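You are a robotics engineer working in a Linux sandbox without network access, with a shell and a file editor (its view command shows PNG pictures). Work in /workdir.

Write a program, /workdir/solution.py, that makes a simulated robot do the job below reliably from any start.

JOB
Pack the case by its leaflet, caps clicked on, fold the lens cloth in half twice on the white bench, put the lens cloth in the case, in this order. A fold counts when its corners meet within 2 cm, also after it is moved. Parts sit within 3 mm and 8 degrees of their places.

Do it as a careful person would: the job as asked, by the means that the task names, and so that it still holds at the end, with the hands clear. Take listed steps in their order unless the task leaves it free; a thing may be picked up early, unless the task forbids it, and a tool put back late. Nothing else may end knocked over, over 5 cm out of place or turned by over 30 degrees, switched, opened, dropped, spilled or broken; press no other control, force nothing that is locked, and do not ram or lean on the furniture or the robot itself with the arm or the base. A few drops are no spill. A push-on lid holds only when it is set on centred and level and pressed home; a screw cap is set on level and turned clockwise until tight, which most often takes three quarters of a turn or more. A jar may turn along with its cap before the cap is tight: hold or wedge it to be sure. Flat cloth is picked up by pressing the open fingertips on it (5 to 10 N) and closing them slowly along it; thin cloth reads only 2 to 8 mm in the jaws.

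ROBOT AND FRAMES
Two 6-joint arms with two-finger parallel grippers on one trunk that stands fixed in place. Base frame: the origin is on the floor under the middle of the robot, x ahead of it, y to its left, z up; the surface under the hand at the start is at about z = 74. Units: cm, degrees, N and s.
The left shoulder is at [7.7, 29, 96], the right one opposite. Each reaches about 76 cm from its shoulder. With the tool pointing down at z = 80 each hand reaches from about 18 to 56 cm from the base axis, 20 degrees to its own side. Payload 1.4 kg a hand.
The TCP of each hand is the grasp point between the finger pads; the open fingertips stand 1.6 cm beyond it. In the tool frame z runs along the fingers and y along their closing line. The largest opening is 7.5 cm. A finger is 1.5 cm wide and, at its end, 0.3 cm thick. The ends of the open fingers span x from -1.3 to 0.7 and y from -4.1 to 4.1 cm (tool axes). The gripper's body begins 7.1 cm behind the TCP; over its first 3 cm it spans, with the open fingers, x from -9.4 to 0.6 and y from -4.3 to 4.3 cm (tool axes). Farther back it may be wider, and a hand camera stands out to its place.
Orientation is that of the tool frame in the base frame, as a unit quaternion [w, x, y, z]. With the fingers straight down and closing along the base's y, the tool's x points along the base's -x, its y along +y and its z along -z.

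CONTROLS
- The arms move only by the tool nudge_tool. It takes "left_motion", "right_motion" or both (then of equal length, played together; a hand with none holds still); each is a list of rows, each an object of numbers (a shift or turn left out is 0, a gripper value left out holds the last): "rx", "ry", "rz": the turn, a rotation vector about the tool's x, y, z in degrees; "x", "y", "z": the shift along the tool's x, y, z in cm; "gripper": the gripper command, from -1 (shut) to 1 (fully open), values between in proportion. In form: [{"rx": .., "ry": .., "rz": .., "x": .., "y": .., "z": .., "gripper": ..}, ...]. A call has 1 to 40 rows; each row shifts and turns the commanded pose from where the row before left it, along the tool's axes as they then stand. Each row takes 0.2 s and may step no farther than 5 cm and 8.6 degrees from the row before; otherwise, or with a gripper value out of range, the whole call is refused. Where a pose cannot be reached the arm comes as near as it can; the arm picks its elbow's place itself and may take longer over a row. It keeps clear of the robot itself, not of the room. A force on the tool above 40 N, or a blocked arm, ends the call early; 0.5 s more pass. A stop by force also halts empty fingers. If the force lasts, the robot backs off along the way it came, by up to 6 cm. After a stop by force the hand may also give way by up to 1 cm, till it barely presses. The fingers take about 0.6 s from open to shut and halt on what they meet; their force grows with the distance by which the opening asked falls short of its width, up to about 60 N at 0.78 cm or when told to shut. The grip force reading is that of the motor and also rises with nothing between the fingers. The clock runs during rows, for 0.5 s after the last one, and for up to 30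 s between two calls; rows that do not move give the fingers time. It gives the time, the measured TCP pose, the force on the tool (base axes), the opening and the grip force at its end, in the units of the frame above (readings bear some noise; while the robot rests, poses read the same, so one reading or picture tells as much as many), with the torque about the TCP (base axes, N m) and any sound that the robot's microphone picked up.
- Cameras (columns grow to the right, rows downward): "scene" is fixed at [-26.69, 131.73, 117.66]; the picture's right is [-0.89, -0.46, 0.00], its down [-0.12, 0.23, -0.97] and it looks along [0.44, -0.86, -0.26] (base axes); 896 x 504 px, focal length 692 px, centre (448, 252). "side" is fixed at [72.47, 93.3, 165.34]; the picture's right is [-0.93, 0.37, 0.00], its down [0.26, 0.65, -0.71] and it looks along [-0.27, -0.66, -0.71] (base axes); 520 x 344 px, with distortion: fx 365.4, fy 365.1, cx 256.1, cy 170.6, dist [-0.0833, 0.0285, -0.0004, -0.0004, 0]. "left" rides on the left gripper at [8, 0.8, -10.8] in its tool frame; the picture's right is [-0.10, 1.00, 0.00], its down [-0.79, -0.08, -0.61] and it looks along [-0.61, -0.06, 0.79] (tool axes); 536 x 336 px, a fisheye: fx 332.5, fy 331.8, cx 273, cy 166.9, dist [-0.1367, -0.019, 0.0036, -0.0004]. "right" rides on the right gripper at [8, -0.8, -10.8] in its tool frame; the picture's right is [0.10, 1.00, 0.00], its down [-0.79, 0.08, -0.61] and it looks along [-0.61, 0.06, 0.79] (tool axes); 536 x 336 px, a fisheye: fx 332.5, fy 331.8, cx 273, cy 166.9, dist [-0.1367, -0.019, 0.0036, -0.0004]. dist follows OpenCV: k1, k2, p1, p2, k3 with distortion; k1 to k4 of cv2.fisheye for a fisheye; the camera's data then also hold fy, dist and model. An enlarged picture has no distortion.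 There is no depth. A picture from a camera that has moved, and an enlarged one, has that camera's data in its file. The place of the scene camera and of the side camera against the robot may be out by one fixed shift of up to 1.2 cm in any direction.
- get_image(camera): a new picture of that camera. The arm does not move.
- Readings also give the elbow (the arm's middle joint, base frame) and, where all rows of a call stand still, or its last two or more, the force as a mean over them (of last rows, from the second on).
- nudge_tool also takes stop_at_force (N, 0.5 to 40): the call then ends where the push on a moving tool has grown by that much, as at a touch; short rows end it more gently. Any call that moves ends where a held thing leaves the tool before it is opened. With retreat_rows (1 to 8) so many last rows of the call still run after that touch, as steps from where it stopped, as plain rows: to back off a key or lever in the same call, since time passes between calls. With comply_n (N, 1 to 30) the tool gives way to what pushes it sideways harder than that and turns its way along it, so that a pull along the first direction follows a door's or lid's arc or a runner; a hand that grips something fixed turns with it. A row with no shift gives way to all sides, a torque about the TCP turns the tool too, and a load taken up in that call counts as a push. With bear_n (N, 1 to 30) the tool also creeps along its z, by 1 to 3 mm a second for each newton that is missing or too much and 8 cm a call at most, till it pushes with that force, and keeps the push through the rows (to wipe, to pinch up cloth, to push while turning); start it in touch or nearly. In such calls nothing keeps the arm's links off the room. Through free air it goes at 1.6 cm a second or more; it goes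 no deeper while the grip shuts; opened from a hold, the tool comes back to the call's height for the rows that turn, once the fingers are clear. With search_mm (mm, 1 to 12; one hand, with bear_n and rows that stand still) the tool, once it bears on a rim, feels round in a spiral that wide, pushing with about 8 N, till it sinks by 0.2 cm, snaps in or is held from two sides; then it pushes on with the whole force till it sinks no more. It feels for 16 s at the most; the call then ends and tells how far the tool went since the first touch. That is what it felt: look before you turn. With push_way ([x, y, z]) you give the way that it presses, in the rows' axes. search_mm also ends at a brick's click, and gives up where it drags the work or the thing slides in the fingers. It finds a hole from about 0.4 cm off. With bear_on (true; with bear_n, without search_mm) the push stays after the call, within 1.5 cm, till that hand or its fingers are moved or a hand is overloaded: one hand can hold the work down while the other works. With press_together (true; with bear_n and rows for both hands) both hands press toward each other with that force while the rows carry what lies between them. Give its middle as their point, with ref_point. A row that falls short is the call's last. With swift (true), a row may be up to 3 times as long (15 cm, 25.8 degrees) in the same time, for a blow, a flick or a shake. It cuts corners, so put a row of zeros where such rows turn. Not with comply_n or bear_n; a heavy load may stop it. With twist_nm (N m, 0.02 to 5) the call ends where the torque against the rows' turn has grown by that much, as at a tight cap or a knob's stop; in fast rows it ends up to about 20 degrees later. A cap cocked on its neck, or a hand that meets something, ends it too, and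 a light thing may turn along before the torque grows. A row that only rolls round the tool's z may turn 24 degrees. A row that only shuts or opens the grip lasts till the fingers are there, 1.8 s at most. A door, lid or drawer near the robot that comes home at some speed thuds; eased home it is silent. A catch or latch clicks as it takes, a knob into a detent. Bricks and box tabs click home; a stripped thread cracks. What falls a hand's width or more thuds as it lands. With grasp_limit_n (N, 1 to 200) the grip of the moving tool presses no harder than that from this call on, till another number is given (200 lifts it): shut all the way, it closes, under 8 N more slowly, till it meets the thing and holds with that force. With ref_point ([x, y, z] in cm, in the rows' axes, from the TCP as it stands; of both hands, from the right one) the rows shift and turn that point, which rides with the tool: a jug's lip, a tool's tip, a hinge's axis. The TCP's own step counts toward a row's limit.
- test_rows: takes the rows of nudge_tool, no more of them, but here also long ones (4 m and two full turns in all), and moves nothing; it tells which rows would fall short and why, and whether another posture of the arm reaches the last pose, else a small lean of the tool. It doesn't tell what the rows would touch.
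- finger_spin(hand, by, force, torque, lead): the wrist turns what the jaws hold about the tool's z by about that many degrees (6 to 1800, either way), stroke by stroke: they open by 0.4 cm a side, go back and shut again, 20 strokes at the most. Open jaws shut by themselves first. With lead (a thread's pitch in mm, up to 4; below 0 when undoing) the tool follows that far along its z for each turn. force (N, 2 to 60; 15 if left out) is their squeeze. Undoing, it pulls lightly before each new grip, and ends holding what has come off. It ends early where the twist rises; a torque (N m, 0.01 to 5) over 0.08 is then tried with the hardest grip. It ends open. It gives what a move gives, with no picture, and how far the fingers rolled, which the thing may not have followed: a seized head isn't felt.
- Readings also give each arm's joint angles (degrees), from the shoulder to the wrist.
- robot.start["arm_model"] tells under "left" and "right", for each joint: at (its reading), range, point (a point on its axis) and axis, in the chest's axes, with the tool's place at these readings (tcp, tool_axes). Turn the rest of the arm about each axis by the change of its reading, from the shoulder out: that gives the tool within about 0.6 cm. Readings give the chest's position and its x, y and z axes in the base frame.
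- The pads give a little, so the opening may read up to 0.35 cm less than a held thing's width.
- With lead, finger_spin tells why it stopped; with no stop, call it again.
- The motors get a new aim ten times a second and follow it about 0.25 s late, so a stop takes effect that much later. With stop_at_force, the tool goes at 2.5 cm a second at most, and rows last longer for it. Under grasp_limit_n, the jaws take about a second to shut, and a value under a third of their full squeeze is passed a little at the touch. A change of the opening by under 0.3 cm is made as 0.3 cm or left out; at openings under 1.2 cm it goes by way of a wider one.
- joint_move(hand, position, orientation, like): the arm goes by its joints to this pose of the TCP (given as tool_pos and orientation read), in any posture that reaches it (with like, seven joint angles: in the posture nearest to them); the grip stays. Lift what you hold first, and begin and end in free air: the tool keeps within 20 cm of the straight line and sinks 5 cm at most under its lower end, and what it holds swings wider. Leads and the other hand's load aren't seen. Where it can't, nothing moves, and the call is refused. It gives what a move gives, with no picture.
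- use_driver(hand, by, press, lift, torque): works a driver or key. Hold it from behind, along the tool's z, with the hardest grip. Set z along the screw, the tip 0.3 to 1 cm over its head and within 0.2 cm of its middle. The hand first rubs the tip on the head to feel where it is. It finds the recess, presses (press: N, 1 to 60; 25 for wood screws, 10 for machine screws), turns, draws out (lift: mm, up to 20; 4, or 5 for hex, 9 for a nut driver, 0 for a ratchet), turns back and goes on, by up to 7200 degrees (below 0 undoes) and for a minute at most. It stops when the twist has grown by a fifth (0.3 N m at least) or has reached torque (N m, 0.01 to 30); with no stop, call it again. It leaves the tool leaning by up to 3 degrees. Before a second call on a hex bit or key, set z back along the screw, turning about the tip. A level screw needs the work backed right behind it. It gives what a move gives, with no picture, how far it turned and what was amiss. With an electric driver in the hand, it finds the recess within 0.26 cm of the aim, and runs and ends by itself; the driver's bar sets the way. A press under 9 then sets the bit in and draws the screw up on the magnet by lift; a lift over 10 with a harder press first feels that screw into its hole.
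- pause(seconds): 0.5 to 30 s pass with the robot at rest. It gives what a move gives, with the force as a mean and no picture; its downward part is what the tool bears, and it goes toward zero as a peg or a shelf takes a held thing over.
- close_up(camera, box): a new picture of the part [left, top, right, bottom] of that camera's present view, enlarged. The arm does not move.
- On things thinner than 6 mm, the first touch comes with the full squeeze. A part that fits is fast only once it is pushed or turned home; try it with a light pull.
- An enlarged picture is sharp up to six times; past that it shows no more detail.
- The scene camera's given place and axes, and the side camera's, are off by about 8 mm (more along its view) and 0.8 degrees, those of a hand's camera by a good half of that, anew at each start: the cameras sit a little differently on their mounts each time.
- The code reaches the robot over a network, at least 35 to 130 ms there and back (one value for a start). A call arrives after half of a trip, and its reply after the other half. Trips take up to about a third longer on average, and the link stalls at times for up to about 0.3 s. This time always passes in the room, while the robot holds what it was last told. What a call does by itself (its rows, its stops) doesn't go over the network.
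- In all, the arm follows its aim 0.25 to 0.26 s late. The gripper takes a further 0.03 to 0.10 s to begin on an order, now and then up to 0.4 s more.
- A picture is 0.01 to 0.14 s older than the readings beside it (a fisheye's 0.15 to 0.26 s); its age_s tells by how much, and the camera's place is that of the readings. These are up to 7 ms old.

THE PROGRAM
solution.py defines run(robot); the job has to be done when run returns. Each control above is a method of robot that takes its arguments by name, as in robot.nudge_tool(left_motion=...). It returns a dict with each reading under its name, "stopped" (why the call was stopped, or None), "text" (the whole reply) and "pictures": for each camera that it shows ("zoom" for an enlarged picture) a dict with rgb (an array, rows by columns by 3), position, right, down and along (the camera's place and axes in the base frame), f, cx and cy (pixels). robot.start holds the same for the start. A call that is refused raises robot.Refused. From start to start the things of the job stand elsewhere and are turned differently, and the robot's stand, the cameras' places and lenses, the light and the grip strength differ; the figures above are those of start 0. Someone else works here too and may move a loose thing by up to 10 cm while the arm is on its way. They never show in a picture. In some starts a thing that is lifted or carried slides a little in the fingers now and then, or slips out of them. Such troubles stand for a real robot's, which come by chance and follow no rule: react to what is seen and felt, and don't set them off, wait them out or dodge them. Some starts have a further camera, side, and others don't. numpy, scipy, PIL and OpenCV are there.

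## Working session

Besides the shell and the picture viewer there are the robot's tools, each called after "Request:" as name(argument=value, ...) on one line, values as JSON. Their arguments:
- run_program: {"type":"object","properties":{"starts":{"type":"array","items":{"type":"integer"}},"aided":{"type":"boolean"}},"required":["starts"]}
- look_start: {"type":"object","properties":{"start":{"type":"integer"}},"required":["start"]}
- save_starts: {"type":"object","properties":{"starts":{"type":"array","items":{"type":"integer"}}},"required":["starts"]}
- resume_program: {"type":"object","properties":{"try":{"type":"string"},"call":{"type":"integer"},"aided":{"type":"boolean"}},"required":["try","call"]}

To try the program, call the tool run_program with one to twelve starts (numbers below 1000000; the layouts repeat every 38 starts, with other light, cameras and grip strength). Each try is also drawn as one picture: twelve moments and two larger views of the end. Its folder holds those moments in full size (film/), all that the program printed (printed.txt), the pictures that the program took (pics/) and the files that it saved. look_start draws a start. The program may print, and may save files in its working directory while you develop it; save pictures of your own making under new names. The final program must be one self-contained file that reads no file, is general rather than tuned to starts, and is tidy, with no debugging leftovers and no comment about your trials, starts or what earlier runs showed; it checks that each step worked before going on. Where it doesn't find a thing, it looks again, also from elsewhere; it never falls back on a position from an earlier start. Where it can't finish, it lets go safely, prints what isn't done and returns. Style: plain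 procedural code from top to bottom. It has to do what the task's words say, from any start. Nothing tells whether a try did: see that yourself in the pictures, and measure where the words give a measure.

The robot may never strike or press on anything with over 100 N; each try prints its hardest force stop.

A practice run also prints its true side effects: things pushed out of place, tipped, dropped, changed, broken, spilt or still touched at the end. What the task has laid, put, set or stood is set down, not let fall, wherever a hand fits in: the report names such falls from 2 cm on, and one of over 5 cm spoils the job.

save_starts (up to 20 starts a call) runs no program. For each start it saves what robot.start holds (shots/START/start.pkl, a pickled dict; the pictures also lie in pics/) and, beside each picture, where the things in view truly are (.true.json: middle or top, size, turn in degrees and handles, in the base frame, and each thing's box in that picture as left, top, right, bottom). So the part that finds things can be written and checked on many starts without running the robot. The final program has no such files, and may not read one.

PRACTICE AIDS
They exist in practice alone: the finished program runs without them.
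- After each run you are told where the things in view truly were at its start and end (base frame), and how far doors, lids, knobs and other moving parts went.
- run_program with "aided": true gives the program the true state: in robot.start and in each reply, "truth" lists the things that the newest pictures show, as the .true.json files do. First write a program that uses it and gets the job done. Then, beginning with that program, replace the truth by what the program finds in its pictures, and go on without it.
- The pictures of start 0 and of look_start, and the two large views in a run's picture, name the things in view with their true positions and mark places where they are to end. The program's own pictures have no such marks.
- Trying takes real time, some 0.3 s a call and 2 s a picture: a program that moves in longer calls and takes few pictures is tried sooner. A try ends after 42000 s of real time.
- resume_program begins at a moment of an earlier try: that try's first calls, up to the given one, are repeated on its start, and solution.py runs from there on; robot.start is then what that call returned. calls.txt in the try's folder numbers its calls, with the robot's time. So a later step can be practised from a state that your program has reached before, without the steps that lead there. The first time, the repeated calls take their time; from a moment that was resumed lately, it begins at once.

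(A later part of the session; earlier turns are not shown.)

```bash
cd /workdir/dev; cat p6.py p5.py
```

```text
IN_FINGERS = np.array([.3, .2, .3, 1.5, 5, .001])


def upright(T, yaw):
    return pose(rot([0, 0, yaw]), T[:3, 3])


def see_part(views, name, guess, spread, reaches=(.8, .5, .3, .15, .1)):
    """The part's pose in the views, or None if they do not show it near the guess."""
    T, share, count, _ = fit(views, name, guess, spread, reaches)
    return T if share > .45 and count > 15 else None


def look_at(hand, name):
    """A picture and a close look at a part."""
    view = look(hand)
    return [view, close_look(view, apply(W['scene'][name], [0, 0, height_of(name) / 2 - .5]), height_of(name) / 2 + 3)]


def find_again(names):
    """Seeks parts that are not where they were: first near there, then all over the bench."""
    middle = W['scene'][names[0]][:3, 3] if names[0] in W['scene'] else None
    views = []
    for places in ([bench_places(middle, 13)] if middle is not None else []) + [bench_places()]:
        targets = places[::37] + [0, 0, 2]
        need = np.ones(len(targets))
        for _ in range(3 if len(places) < 5000 else 6):
            hand, T, worth = best_view(SIDE, targets, need)
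            use(hand)
            travel(hand, T, FULL_OPEN)
            views.append(look(hand))
            align(views[-1])
            need = need * (1 - .8 * worth)
            find_parts(views, names, places)
            if all(name in W['scene'] for name in names):
                return
    raise Trouble('the %s is not to be found' % ' and the '.join(n for n in names if n not in W['scene']))


def holds(hand, name):
    return -.9 < opening(hand) - 2 * HOLD[name][0] < .7


def pick(hand, name, hold, yaw):
    """Takes a standing part. Gives its pose in the tool frame, or None if it was not where it had been."""
    width, planned = 2 * HOLD[name][0] + 2, W['scene'][name]
    back = np.clip((height_of(name) + 2.8 - hold[2, 3]) / -hold[2, 2], 4, 9)
    above = upright(planned, yaw) @ hold @ shift(z=-back)
    cloud = apply(above, hand_points(width))
    travel(hand, shift(z=max(0, (floor_under(cloud, 1.2) + 1.2 - cloud[:, 2]).max())) @ above, width)
    for rise, spread in ((1.0, .8), (0, .3)):
        seen = see_part(look_at(hand, name), name, W['scene'][name], [spread, spread, .15, .001, .001, .001])
        if seen is None or norm(seen[:3, 3] - planned[:3, 3]) > 1.5:
            return None
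        W['scene'][name] = seen
        T = shift(z=rise) @ upright(seen, yaw) @ hold
        if rise:
            travel(hand, T)
        else:
            glide(hand, T, .5)
        settle(hand, T, within=(.3, .3, .3, 3, 3, 5) if rise else (.12, .12, .12, 1.2, 1.2, 5))
    grip = inv(tool_now(hand)) @ upright(seen, yaw)
    grip[1, 3] = 0
    W['squeeze'][hand] = HOLD[name][2]
    set_fingers(hand, [0, 0])
    if holds(hand, name):
        glide(hand, shift(z=1.2) @ tool_now(hand), .4)
    if holds(hand, name):
        W['scene'][name] = tool_now(hand) @ grip
        views = look_at(hand, name)
        seen = see_part(views, name, W['scene'][name], IN_FINGERS, (.5, .3, .15, .1))
        return grip if seen is None else inv(views[0]['tool']) @ seen
    return None


def see_held(hand, name, grip, goal_from):
    """The held part's pose in the tool frame and its goal, both as the hand's camera sees them now."""
    W['scene'][name] = tool_now(hand) @ grip
    views, scene = look_at(hand, name), dict(W['scene'])
    held, share, _, _ = fit(views, name, scene[name], IN_FINGERS / 8, (.15, .1))
    if share < .75:
        slid, better, _, _ = fit(views, name, scene[name], IN_FINGERS * [1, .3, 2, .3, 1, 1], (1, .6, .3, .15, .1))
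        if better > share + .1:
            held, share = slid, better
    if share < .4:
        raise Trouble('the %s is not seen in the fingers' % name)
    W['scene'][name] = scene[name] = held
    case, share, _, _ = fit(views, 'case', scene['case'], SAME_CASE, (.8, .4, .2, .15))
    if share > .4:
        W['scene'] = {n: T if n == name else case @ inv(scene['case']) @ T for n, T in scene.items()}
    if name in CAP:
        base = CAP[name][0]
        seen = see_part(views, base, W['scene'][base], [.08, .08, .05, 1.5, 1.5, .001], (.4, .2, .15))
        W['scene'][base] = W['scene'][base] if seen is None else seen
    goal, W['scene'] = goal_from(name), scene
    return inv(views[0]['tool']) @ held, goal


def rise_over(hand, grip, goal):
    return (tool_now(hand) @ grip)[2, 3] - goal[2, 3]


def press(hand, grip, force):
    """Pushes the frame grip straight down with the force: each joint leads by its share of the load."""
    now = tool_now(hand)
    lever = np.degrees(jacobian(hand, joints_for(hand, now), shift(*(now @ grip)[:3, 3]))[2]) / 100
    lead = -force * lever / STIFFNESS
    start, end = joints_for(hand, W['command'][hand]), read_joints(hand) + W['sag'][hand] + lead + SLACK * np.tanh(lead)
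    return send({hand: [start + (end - start) * k for k in (.34, .67, 1, 1)]})


def insert(hand, name, grip, yaw):
    """Sets the held part into its pocket or onto its neck. Gives the grip and the goal as last seen."""
    entry = CAP[name][2] - CAP[name][1] if name in CAP else FOAM_TOP - CASE_FLOOR
    over = height_of(CAP[name][0]) - CAP[name][1] if name in CAP else entry
    travel(hand, shift(z=over + 1.2) @ upright(goal_of(name), yaw) @ inv(grip), load=(name, apply(grip, part_points(name))))
    for aside in ((0, 0), (0, 0), (.25, 0), (-.25, 0), (0, .25), (0, -.25), (.45, 0), (-.45, 0)):
        for rise in (entry + .45, entry + .3):
            grip, goal = see_held(hand, name, grip, goal_of)
            goal = upright(goal, yaw) @ shift(*aside)
            if rise_over(hand, grip, goal) > rise + .5:
                settle(hand, shift(z=over + .7) @ goal, grip, (.2, .2, .5, 2, 2, 6), 3)
                glide(hand, shift(z=rise) @ goal @ inv(grip), .5)
            settle(hand, shift(z=rise) @ goal, grip, (.07, .07, .2, 1.5, 1.5, 6))
        glide(hand, shift(z=-.3) @ goal @ inv(grip), .3)
        if name in CAP or rise_over(hand, grip, goal) < entry - .6:
            return grip, goal
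        glide(hand, shift(z=entry + .6) @ goal @ inv(grip), .5)
    raise Trouble('the %s does not go in' % name)


def click_on(hand, name, grip, goal):
    """Presses a held cap harder and harder till it snaps on."""
    W['squeeze'][hand] = 35
    set_fingers(hand, [0])
    see_held(hand, name, grip, goal_of)
    for force in range(4, 33, 4):
        if 'snap' in W['heard'] or not press(hand, grip, force):
            break
    press(hand, grip, 0)
    see_held(hand, name, grip, goal_of)
    return 'snap' in W['heard']


def let_go(hand, name):
    """Opens the fingers a little and lifts them off the part."""
    set_fingers(hand, [2 * HOLD[name][0] + .9] * 2)
    W['squeeze'][hand] = 200
    T = tool_now(hand)
    glide(hand, T @ shift(z=-np.clip((W['scene'][name][2, 3] + height_of(name) + 2.5 - T[2, 3]) / -T[2, 2], 4, 8)), 1)


def set_down(hand, name, grip, place):
    """Stands the held part on the bench."""
    travel(hand, shift(z=1.2) @ place @ inv(grip), load=(name, apply(grip, part_points(name))))
    grip, _ = see_held(hand, name, grip, lambda _: place)
    settle(hand, shift(z=.6) @ place, grip, (.5, .5, .3, 1.2, 1.2, 8))
    glide(hand, shift(z=-.3) @ place @ inv(grip), .3)
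    W['scene'][name] = shift(*(tool_now(hand) @ grip)[:2, 3], BENCH)
    let_go(hand, name)


def pack(name):
    for attempt in range(6):
        goal = goal_of(name)
        hand, hold, yaw, end_yaw, end = plan_move(name, goal)
        use(hand)
        grip = pick(hand, name, hold, yaw)
        if grip is None:
            let_go(hand, name)
            find_again([name])
            continue
        if end is not goal:
            set_down(hand, name, grip, upright(end, end_yaw))
            continue
        W['heard'] = ''
        grip, goal = insert(hand, name, grip, end_yaw)
        if name in CAP:
            click_on(hand, name, grip, goal)
        W['scene'][name] = goal_of(name)
        let_go(hand, name)
        look_at(hand, name)
        return
# ---------------------------------------------------------------- packing

ORDER = ('loupe', 'tin', 'blower', 'brush', 'cleaner', 'swab tube', 'tin cap', 'swab cap', 'cleaner cap')
# For each cap: the part it closes, the height of its seat on that part and the height of the neck's top.
CAP = {'tin cap': ('tin', 2.37, 3.2), 'swab cap': ('swab tube', 5.92, 6.86), 'cleaner cap': ('cleaner', 6.04, 7.04)}
# For each part: the radius where it is held, heights of the fingertips over its foot, and the squeeze (N).
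HOLD = {'loupe': (1.8, (2.1,), 20), 'tin': (2.3, (1.55,), 20), 'blower': (2.25, (2.3, 3.0), 8),
        'brush': (1.1, (2.4, 3.2), 15), 'cleaner': (1.68, (3.0, 4.3), 20), 'swab tube': (1.28, (3.2, 4.5), 12),
        'tin cap': (2.4, (.25,), 12), 'swab cap': (1.39, (.3,), 12), 'cleaner cap': (1.44, (.6, 1.3), 12)}
PITCHES = (-10, 0, 10, 20, 28, 35, 41, 46, 50, 54)
YAWS = np.arange(-130, 131, 10)


def height_of(name):
    return SHAPE[name][:, 0].max()


def goal_of(name):
    """Where a part belongs."""
    if name in CAP:
        return W['scene'][CAP[name][0]] @ shift(z=CAP[name][1])
    return W['scene']['case'] @ shift(*POCKET[name][:2], CASE_FLOOR)


def hold_of(name, tip, pitch):
    """The tool's pose in the frame of a part that it holds with its fingertips at this height."""
    s, c = np.sin(np.radians(pitch)), np.cos(np.radians(pitch))
    return tool([-(.9 if name in CAP or name == 'tin' else .5) * s, 0, tip + 1.6 * c + .75 * abs(s)], 0, pitch)


def hold_costs(hand, name, hold, places, spare):
    """For each place the cost of the best yaw at which the hand can hold the part there, and that yaw."""
    poses = np.array([shift(*p) for p in places])[:, None] @ np.array([twist([0, 0, 0, 0, 0, y]) @ hold for y in YAWS])
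    room = np.minimum(joint_room(hand, poses), joint_room(hand, shift(z=4) @ poses) + 2)
    cost = np.where(room > 0, .6 * np.exp(-room / 3) + .001 * abs(joints_for(hand, poses)[..., 5]), np.inf)
    fine = np.isfinite(cost)
    if fine.any():
        cost[fine] += crowding(placed_points(poses[fine], hand_points(2 * HOLD[name][0] + spare)), [name])
    return cost.min(1), YAWS[cost.argmin(1)]


def plan_move(name, goal):
    """The hand, its hold, the yaws at both ends and the place to go to: the goal, or a stop on the way to it."""
    holds = [(hand, hold_of(name, tip, pitch), .05 * (hand != W['active']) + (pitch - 12) ** 2 / 5000)
             for hand in SIDE for tip in HOLD[name][1] for pitch in PITCHES]
    start, extra = W['scene'][name][:3, 3], np.array([h[2] for h in holds])

    def costs(places, spare):
        return np.array([hold_costs(hand, name, hold, places, spare) for hand, hold, _ in holds]).transpose(1, 0, 2)

    (leave, leave_yaw), (arrive, arrive_yaw) = costs([start], 1.6)[..., 0], costs([goal[:3, 3]], .7)[..., 0]
    i = (leave + arrive + extra).argmin()
    excess = leave[i] + arrive[i] - leave.min() - arrive.min() if np.isfinite(leave[i] + arrive[i]) else np.inf
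    if excess > .6:
        stops = apply(W['scene']['case'], grid_points(np.arange(-26, 7, 4), np.arange(-30, 27, 4), 0))
        stops = stops[(floor_under(stops, 5.5, [name]) == BENCH) & (norm(stops - start) > 2) & ~on_cloth(stops, 3)]
        pause, pause_yaw = costs(stops, 1.6)
        first, second = pause + (leave + extra)[:, None], pause + (arrive + extra)[:, None]
        k = (first.min(0) + second.min(0)).argmin()
        j, last = first[:, k].argmin(), second[:, k].argmin()
        if max(leave[j], pause[j, k]) + max(arrive[last], pause[last, k]) + .3 < leave[i] + arrive[i]:
            return holds[j][0], holds[j][1], leave_yaw[j], pause_yaw[j, k], shift(*stops[k])
    if not leave[i] + arrive[i] < 8:
        raise Trouble('no hand can bring the %s to its place' % name)
    W['dbg'] = leave[i], arrive[i], excess
    return holds[i][0], holds[i][1], leave_yaw[i], arrive_yaw[i], goal


def on_cloth(points, margin):
    return np.zeros(len(points), bool)
```

```bash
cd /workdir/dev; cat p7.py; cat dbg.py cx.py rx.py x10.py x11.py mk.sh last.sh zv.py
```

```text
# ---------------------------------------------------------------- seeing the cloth

CELL = .25
MAP_X, MAP_Y = np.arange(10, 95, CELL), np.arange(-55, 75, CELL)


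def direction(angle):
    return np.stack([np.cos(np.radians(angle)), np.sin(np.radians(angle))], -1)


def bearing(v):
    return np.degrees(np.arctan2(v[1], v[0]))


def top_view(views, z=BENCH + .15):
    """The bench seen from above, put together from the views, and where any of them shows it."""
    places = grid_points(MAP_X, MAP_Y, z)
    total, sight = np.zeros((len(places), 3)), np.zeros(len(places))
    for view in views:
        pixels, eye = project(view, places), view['camera'][:3, 3] - places
        weight = usable(view, pixels) * (30 * eye[:, 2] / norm(eye) ** 2) ** 6
        total += sample(view['image'], pixels) * weight[:, None]
        sight += weight
    return (total / (sight[:, None] + 1e-12)).reshape(len(MAP_X), len(MAP_Y), 3), sight.reshape(len(MAP_X), -1) > .003


def yellowness(colours):
    """1 for the cloth and 0 for the bench, in light and in shade."""
    red, green, blue = np.moveaxis(colours, -1, 0)
    return np.clip((1 - blue / (green + 1e-3)) / .55, 0, 1) * (green > .7 * red) * (red > .95 * green) * (red > .25)


def find_front(views):
    """The x at which the bench begins."""
    image, seen = top_view(views, BENCH)
    pale = (image.min(2) > .55) & (image.min(2) > .8 * image.max(2)) | (yellowness(image) > .5)
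    span = abs(MAP_Y - W['scene']['case'][1, 3] - 10) < 40
    off = ((seen & ~pale)[:, span].sum(1) >= .7 * seen[:, span].sum(1))
    nearest = min(T[0, 3] for T in W['scene'].values())
    return MAP_X[off & (MAP_X < nearest)].max(initial=17) + 1


def cloth_outline(views):
    """Points around the largest yellow patch, and the share of them that border on something seen."""
    image, seen = top_view(views)
    yellow = (seen & (yellowness(image) > .5)).astype(np.uint8)
    contours = cv2.findContours(cv2.morphologyEx(yellow, cv2.MORPH_OPEN, np.ones((3, 3))), cv2.RETR_EXTERNAL,
                                cv2.CHAIN_APPROX_NONE)[0]
    if not contours:
        return np.zeros((0, 2)), 0
    columns, rows = max(contours, key=cv2.contourArea)[:, 0].T
    return np.c_[MAP_X[rows], MAP_Y[columns]], cv2.erode(seen.astype(np.uint8), np.ones((5, 5)))[rows, columns].mean()


def rectangle(outline, line=90):
    """The smallest rectangle around the points: middle, the axis nearest to the line, width along it, and length."""
    (x, y), sizes, angle = cv2.minAreaRect(outline.astype(np.float32))
    k = round((line - angle) / 90)
    return np.array([x, y]), angle + 90 * k, sizes[k % 2] - .5, sizes[1 - k % 2] - .5


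def spots(piece, ahead, across):
    """Points of a rectangle, by shares of its half length and half width."""
    middle, line, width, length = piece
    return (middle + np.multiply.outer(ahead, direction(line - 90)) * length / 2
            + np.multiply.outer(across, direction(line)) * width / 2)


def see_cloth(hand, piece):
    """Looks at the cloth, which is thought to be this rectangle, till all of its outline is seen."""
    views, need = [], np.ones(8)
    targets = np.c_[spots(piece, [-1, -1, -1, 0, 1, 1, 1, 0], [-1, 0, 1, 1, 1, 0, -1, -1]), np.full(8, BENCH)]
    for _ in range(4):
        _, T, worth = best_view([hand], targets, need)
        use(hand)
        travel(hand, T, FULL_OPEN)
        views.append(look(hand))
        need = need * (1 - .8 * worth)
        outline, whole = cloth_outline(views)
        if whole > .99:
            break
    return outline, views


def see_edge(view, start, along, inward):
    """How far inward of the stretch from start to start + along the view shows an edge of the cloth, or None."""
    across = np.arange(-3, 3.01, .05)
    places = start + np.linspace(0, 1, 15)[:, None, None] * along + across[:, None] * inward
    pixels = project(view, np.dstack([places, np.full(places.shape[:2], BENCH + .15)]))
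    yellow, seen = yellowness(sample(view['image'], pixels)), usable(view, pixels)
    steps = np.where(seen[:, 12:] & seen[:, :-12], yellow[:, 12:] - yellow[:, :-12], 0)
    found = [np.average(across[6:-6], weights=np.maximum(s - .7 * s.max(), 0)) for s in steps if s.max() > .5]
    return np.median(found) if len(found) > 3 else None




import pickle,os,time,traceback,inspect,sys
np.set_printoptions(precision=2,suppress=True,linewidth=180)
LOG=open('log.txt','w');VIEWS=[];CALLS=[]
def log(*a): print(*a,file=LOG,flush=True)
def begin(robot):
    W.update({'robot':robot,'reply':robot.start,'scene':{},'offset':{h:np.zeros(6) for h in SIDE},'drift':{h:np.zeros(3) for h in SIDE},'mount':{h:np.eye(4) for h in SIDE},'command':{},'sag':{h:np.zeros(6) for h in SIDE},'squeeze':{h:200 for h in SIDE},'heard':'','last view':{},'open view':{},'active':None})
def pack_view(v):
    v={k:a for k,a in v.items() if k not in('free','hulls')};v['image']=cv2.imencode('.png',(v['image']*v['white']).round().astype(np.uint8))[1];return v
def who(k=2): return sys._getframe(k).f_code.co_name
_make_view=make_view
def make_view(*a):
    v=_make_view(*a);v['id']=len(VIEWS);v['scene']=dict(W['scene']);v['n']=len(CALLS);VIEWS.append(pack_view(v));CALLS.append(None);return v
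_call=call
def call(tool_name,**a):
    r=_call(tool_name,**a);CALLS.append({k:v for k,v in r.items() if k not in('pictures','truth')})
    extra=[l for l in r['text'].split('\n') if l.strip() and not l.startswith(('left_','right_','chest','time_s','left joints allow','right joints allow','stops so far'))]
    if r['stopped'] or extra: log('   !',len(CALLS),r['stopped'],' '.join(extra)[:200])
    return r
_fit=fit
def fit(views,name,guess,spread,reaches):
    r=_fit(views,name,guess,spread,reaches)
    if who() not in('see_case','align','find_parts'): log(f'   fit v{views[0].get("id")} {name} {r[1]:.2f} {r[2]}',between(guess,r[0]),who(3 if who()=='see_part' else 2))
    return r
_settle=settle
def settle(hand,goal,grip=np.eye(4),*a,**k):
    n=len(CALLS);ok=_settle(hand,goal,grip,*a,**k);log('   settle',ok,len(CALLS)-n,miss_of(hand,goal,grip));return ok
_plan_move=plan_move
def plan_move(name,goal):
    r=_plan_move(name,goal);log(len(CALLS),W['reply']['time_s'],'PLAN',name,r[0],'pitch',heading(r[1])[1].round(),'z',r[1][2,3].round(1),r[2],r[3],'' if r[4] is goal else r[4][:3,3]);return r
_see_held=see_held
def see_held(hand,name,grip,goal_from):
    g,goal=_see_held(hand,name,grip,goal_from);P=tool_now(hand)@g;log('   held-goal',P[:3,3]-goal[:3,3],'tilt',np.degrees(P[:2,2]),np.degrees(goal[:2,2]),who());return g,goal
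_rise_over=rise_over
def rise_over(hand,*a):
    r=_rise_over(hand,*a);log('   rise',round(r,2),'w',opening(hand),W['reply'][hand+'_gripper_force']);return r
def dump():
    pickle.dump((VIEWS,{k:W[k] for k in W if k in('scene','offset','mount','drift','cloth','edge')},CALLS),open('d.pkl','wb'))
import glob
START=int(os.getcwd().split('start')[-1]) if 'start' in os.getcwd() else 0
def save(tag,im): cv2.imwrite(f'z{len(glob.glob("z*.png")):02d}_{tag}.png',im)
def true_cloth(tag=None,pic=False):
    r=W['robot'].get_image(camera='scene');t=[t for t in r.get('truth',[]) if t['name']=='lens cloth']
    if not t: return None
    c=np.array(t[0]['own_corners'])
    if tag: log(tag,c.round(1).tolist(),'open',t[0]['lies_open'],'top',t[0]['top_z'],'gaps',np.array([norm(c[i]-c[i-1]) for i in range(4)]).round(1))
    if pic:
        p=r['pictures']['scene'];e=np.r_[c.mean(0)[:2],79]-p['position'];u=p['cx']+p['f']*(e@p['right'])/(e@p['along']);v=p['cy']+p['f']*(e@p['down'])/(e@p['along']);u=int(np.clip(u,130,766));v=int(np.clip(v,80,424))
        save(tag,W['robot'].close_up(camera='scene',box=[u-130,v-80,u+130,v+80])['pictures']['zoom']['rgb'][...,::-1])
    return c
def shot(tag,hand):
    v=look(hand);save(tag+hand[0],(v['image']*v['white']).clip(0,255).astype(np.uint8)[:,60:480,::-1]);return v
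def topdump(tag,views,outline):
    im,seen=top_view(views);im=(im[...,::-1]*190).clip(0,255).astype(np.uint8);c=outline.mean(0);i,j=int((c[0]-10)/CELL),int((c[1]+55)/CELL)
    im=np.pad(im,((90,90),(90,90),(0,0)))[i+20:i+160,j+20:j+160][::-1,::-1];save(tag,cv2.resize(im,None,fx=2,fy=2))
    R=rectangle(outline);log(tag,'rect',R[0],np.array(R[1:]),len(views))
def spread(tag,pic=False):
    c=true_cloth(None if not pic else tag,pic);d=norm(c[:,None]-c[None]);log('  ',tag,'adj',np.array([d[i,i-1] for i in range(4)]).round(1),'diag',round(d[0,2],1),round(d[1,3],1),'mean',c.mean(0).round(1));return c
def resume(robot,run):
    begin(robot);_,S,_=pickle.load(open(f'/workdir/runs/{run}/d.pkl','rb'));W.update(S);W['front']=W['scene']['case'][0,3]-28.3
    for h in SIDE: anchor(h,read_pose(h))
    for h in SIDE:
        if opening(h)>7: W['open view'][h]=look(h)
def state(tag,hands=SIDE,pic=False):
    true_cloth(tag,pic);log('   tips',*[fingertips(h) for h in hands],*[opening(h) for h in hands],*[np.array(W['reply'][h+'_wrist_force']) for h in hands])
def note(tag): pass
def probe(hand,n):
    rng=np.random.default_rng(1);out=[];A=W['command'][hand]
    while len(out)<n:
        p=np.array([rng.uniform(16,38),rng.uniform(-42,22),rng.uniform(75,92)]);T=leaning(hand,p,rng.uniform(-20,130),(0,rng.uniform(-10,45),rng.uniform(-45,45)))[0]
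        if joint_room(hand,T)<3: continue
        M=shift(6,0,8)@T
        if joint_room(hand,M)<3: continue
        rows=[dict(zip(('x','y','z','rx','ry','rz'),map(float,between(a,b)))) for a,b in((A,M),(M,T))]
        try: r=W['robot'].test_rows(right_motion=rows)['text']
        except Exception as e: r='EXC '+str(e)
        out.append((T,r))
    pickle.dump(out,open('probe.pkl','wb'))
def run(robot):
    global PINCH
    resume(robot,'026_start23');h='left'
    try:
        PINCH=6.0
        at=lambda x,z,roll=0: leaning(h,np.array([x,17.6,74+z]),95,(0,5,roll))[0]
        travel(h,at(46.4,5),PINCH)
        pinch({h:at(46.4,0)},10);log('w',opening(h))
        for k,(stand,PINCH,inset) in enumerate(((1,4.2,0),(1,4.2,0),(0,4.2,1.2),(0,4.2,1.2),(0,5.5,1.0),(0,3.5,1.2))):
            glide(h,at(46.4,16),1.5);spread('up',k>0)
            glide(h,at(54,15.5),1.5);glide(h,at(46,10,15),1.5)
            if stand:
                glide(h,at(40,4.5,10),1.5);glide(h,at(36,.8,0),1.5);spread('laid')
                set_fingers(h,[1.5,2.5,3.5,3.5]);glide(h,shift(z=6)@tool_now(h),1);spread('rel',True)
                x=36
            else:
                glide(h,at(40,4.5,30),1.5);glide(h,at(36,1.2,45),1.5);spread('laid')
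                set_fingers(h,[1.5,2,2]);glide(h,shift(-3,0,.8)@tool_now(h),1);glide(h,shift(z=6)@tool_now(h),1);spread('rel',True)
                x=34.2+inset
            glide(h,at(x,6),2,PINCH);v=look(h);e=see_edge(v,np.array([34.5,15]),np.array([-.4,5]),np.array([1.,0]));log('edge',e)
            if not stand and e is not None: x=34.3+e+inset
            pinch({h:at(x,0)},6);log(k,stand,PINCH,inset,'w',opening(h));spread('pinched')
        glide(h,at(46.4,16),1.5);spread('up',True)
        glide(h,at(54,15.5),1.5);glide(h,at(46,10,15),1.5);glide(h,at(40,4.5,30),1.5);glide(h,at(36,1.2,45),1.5);spread('laid',True)
        set_fingers(h,[2,2]);park(h);travel('right',tool([36,-20,100],30,10));probe('right',500)
    except Exception: log(traceback.format_exc());print('FAILED',traceback.format_exc()[-100:])
def fmt(x): return np.round(np.array(x,float),2) if not isinstance(x,str) and x is not None else x
def note(tag):
    if type(tag)==tuple: log('   ',*[fmt(x) for x in tag]);return
    spread(tag,tag in('there','laid'));log('      w',*[opening(h) for h in SIDE])
def vary(down): return down
def local(tag):
    c=true_cloth();log('   corners',tag,c[:,:2].round(1).tolist());spread(tag)
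def run(robot):
    begin(robot)
    try:
        views=survey();o,whole=cloth_outline(views);W['front']=find_front(views)
        if os.getcwd().startswith('/tmp/mock'):
            for n in ORDER: W['scene'][n]=goal_of(n)
        W['floor']=floor_map(1.5)
        P=rectangle(o)
        for attempt in range(4):
            o,views=see_cloth('left',P);P=rectangle(o)
            if attempt==3 or not bring_near(P): break
        topdump('look',views,o)
        P=fold_once(P);local('F1');dump()
        o,views=see_cloth('left',P);Q=rectangle(o,P[1]);topdump('strip',views,o);log('   expected',P[0],P[1],'call',len(CALLS))
        if os.getcwd().startswith('/tmp/mock'): Q=P
        P=fold_again(Q);local('F2')
        o,views=see_cloth(W['active'],P);Q=rectangle(o,P[1]);topdump('packet',views,o);log('   expected',P[0],P[1],'call',len(CALLS))
        if os.getcwd().startswith('/tmp/mock'): Q=P
        stow(Q);local('END');park('right');spread('end',True)
    except Exception: log(traceback.format_exc());print('FAILED',traceback.format_exc()[-100:])
    dump()
#!/bin/bash
cd /workdir/dev; cat "$@" > /workdir/solution.py; python3 -m py_compile /workdir/solution.py
#!/bin/bash
cd /workdir; r=$(ls runs | tail -1); grep -v -e '   fit' -e settle runs/$r/log.txt | cut -c1-200; python3 dev/zv.py ${1:-220} $r
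"""python3 dev/zv.py H pattern... : rows of z*.png, one or more per run"""
import sys,glob,cv2,numpy as np
H=int(sys.argv[1]);rows=[]
for pat in sys.argv[2:]:
    run,_,sel=pat.partition(':');fs=sorted(glob.glob(f'/workdir/runs/{run}/z*.png'));fs=[fs[int(i)] for i in sel.split(',')] if sel else fs
    rows.append([])
    for f in fs:
        im=cv2.imread(f);im=cv2.resize(im,None,fx=H/im.shape[0],fy=H/im.shape[0],interpolation=cv2.INTER_AREA)
        cv2.putText(im,f.split('/')[-1][:-4],(3,12),0,.45,(0,0,255),1)
        if sum(i.shape[1] for i in rows[-1])+im.shape[1]>1900: rows.append([])
        rows[-1].append(im)
w=max(sum(i.shape[1] for i in r) for r in rows if r)
cv2.imwrite('/workdir/v/a.png',np.vstack([np.pad(np.hstack(r),((0,0),(0,w-sum(i.shape[1] for i in r)),(0,0))) for r in rows if r]))
```

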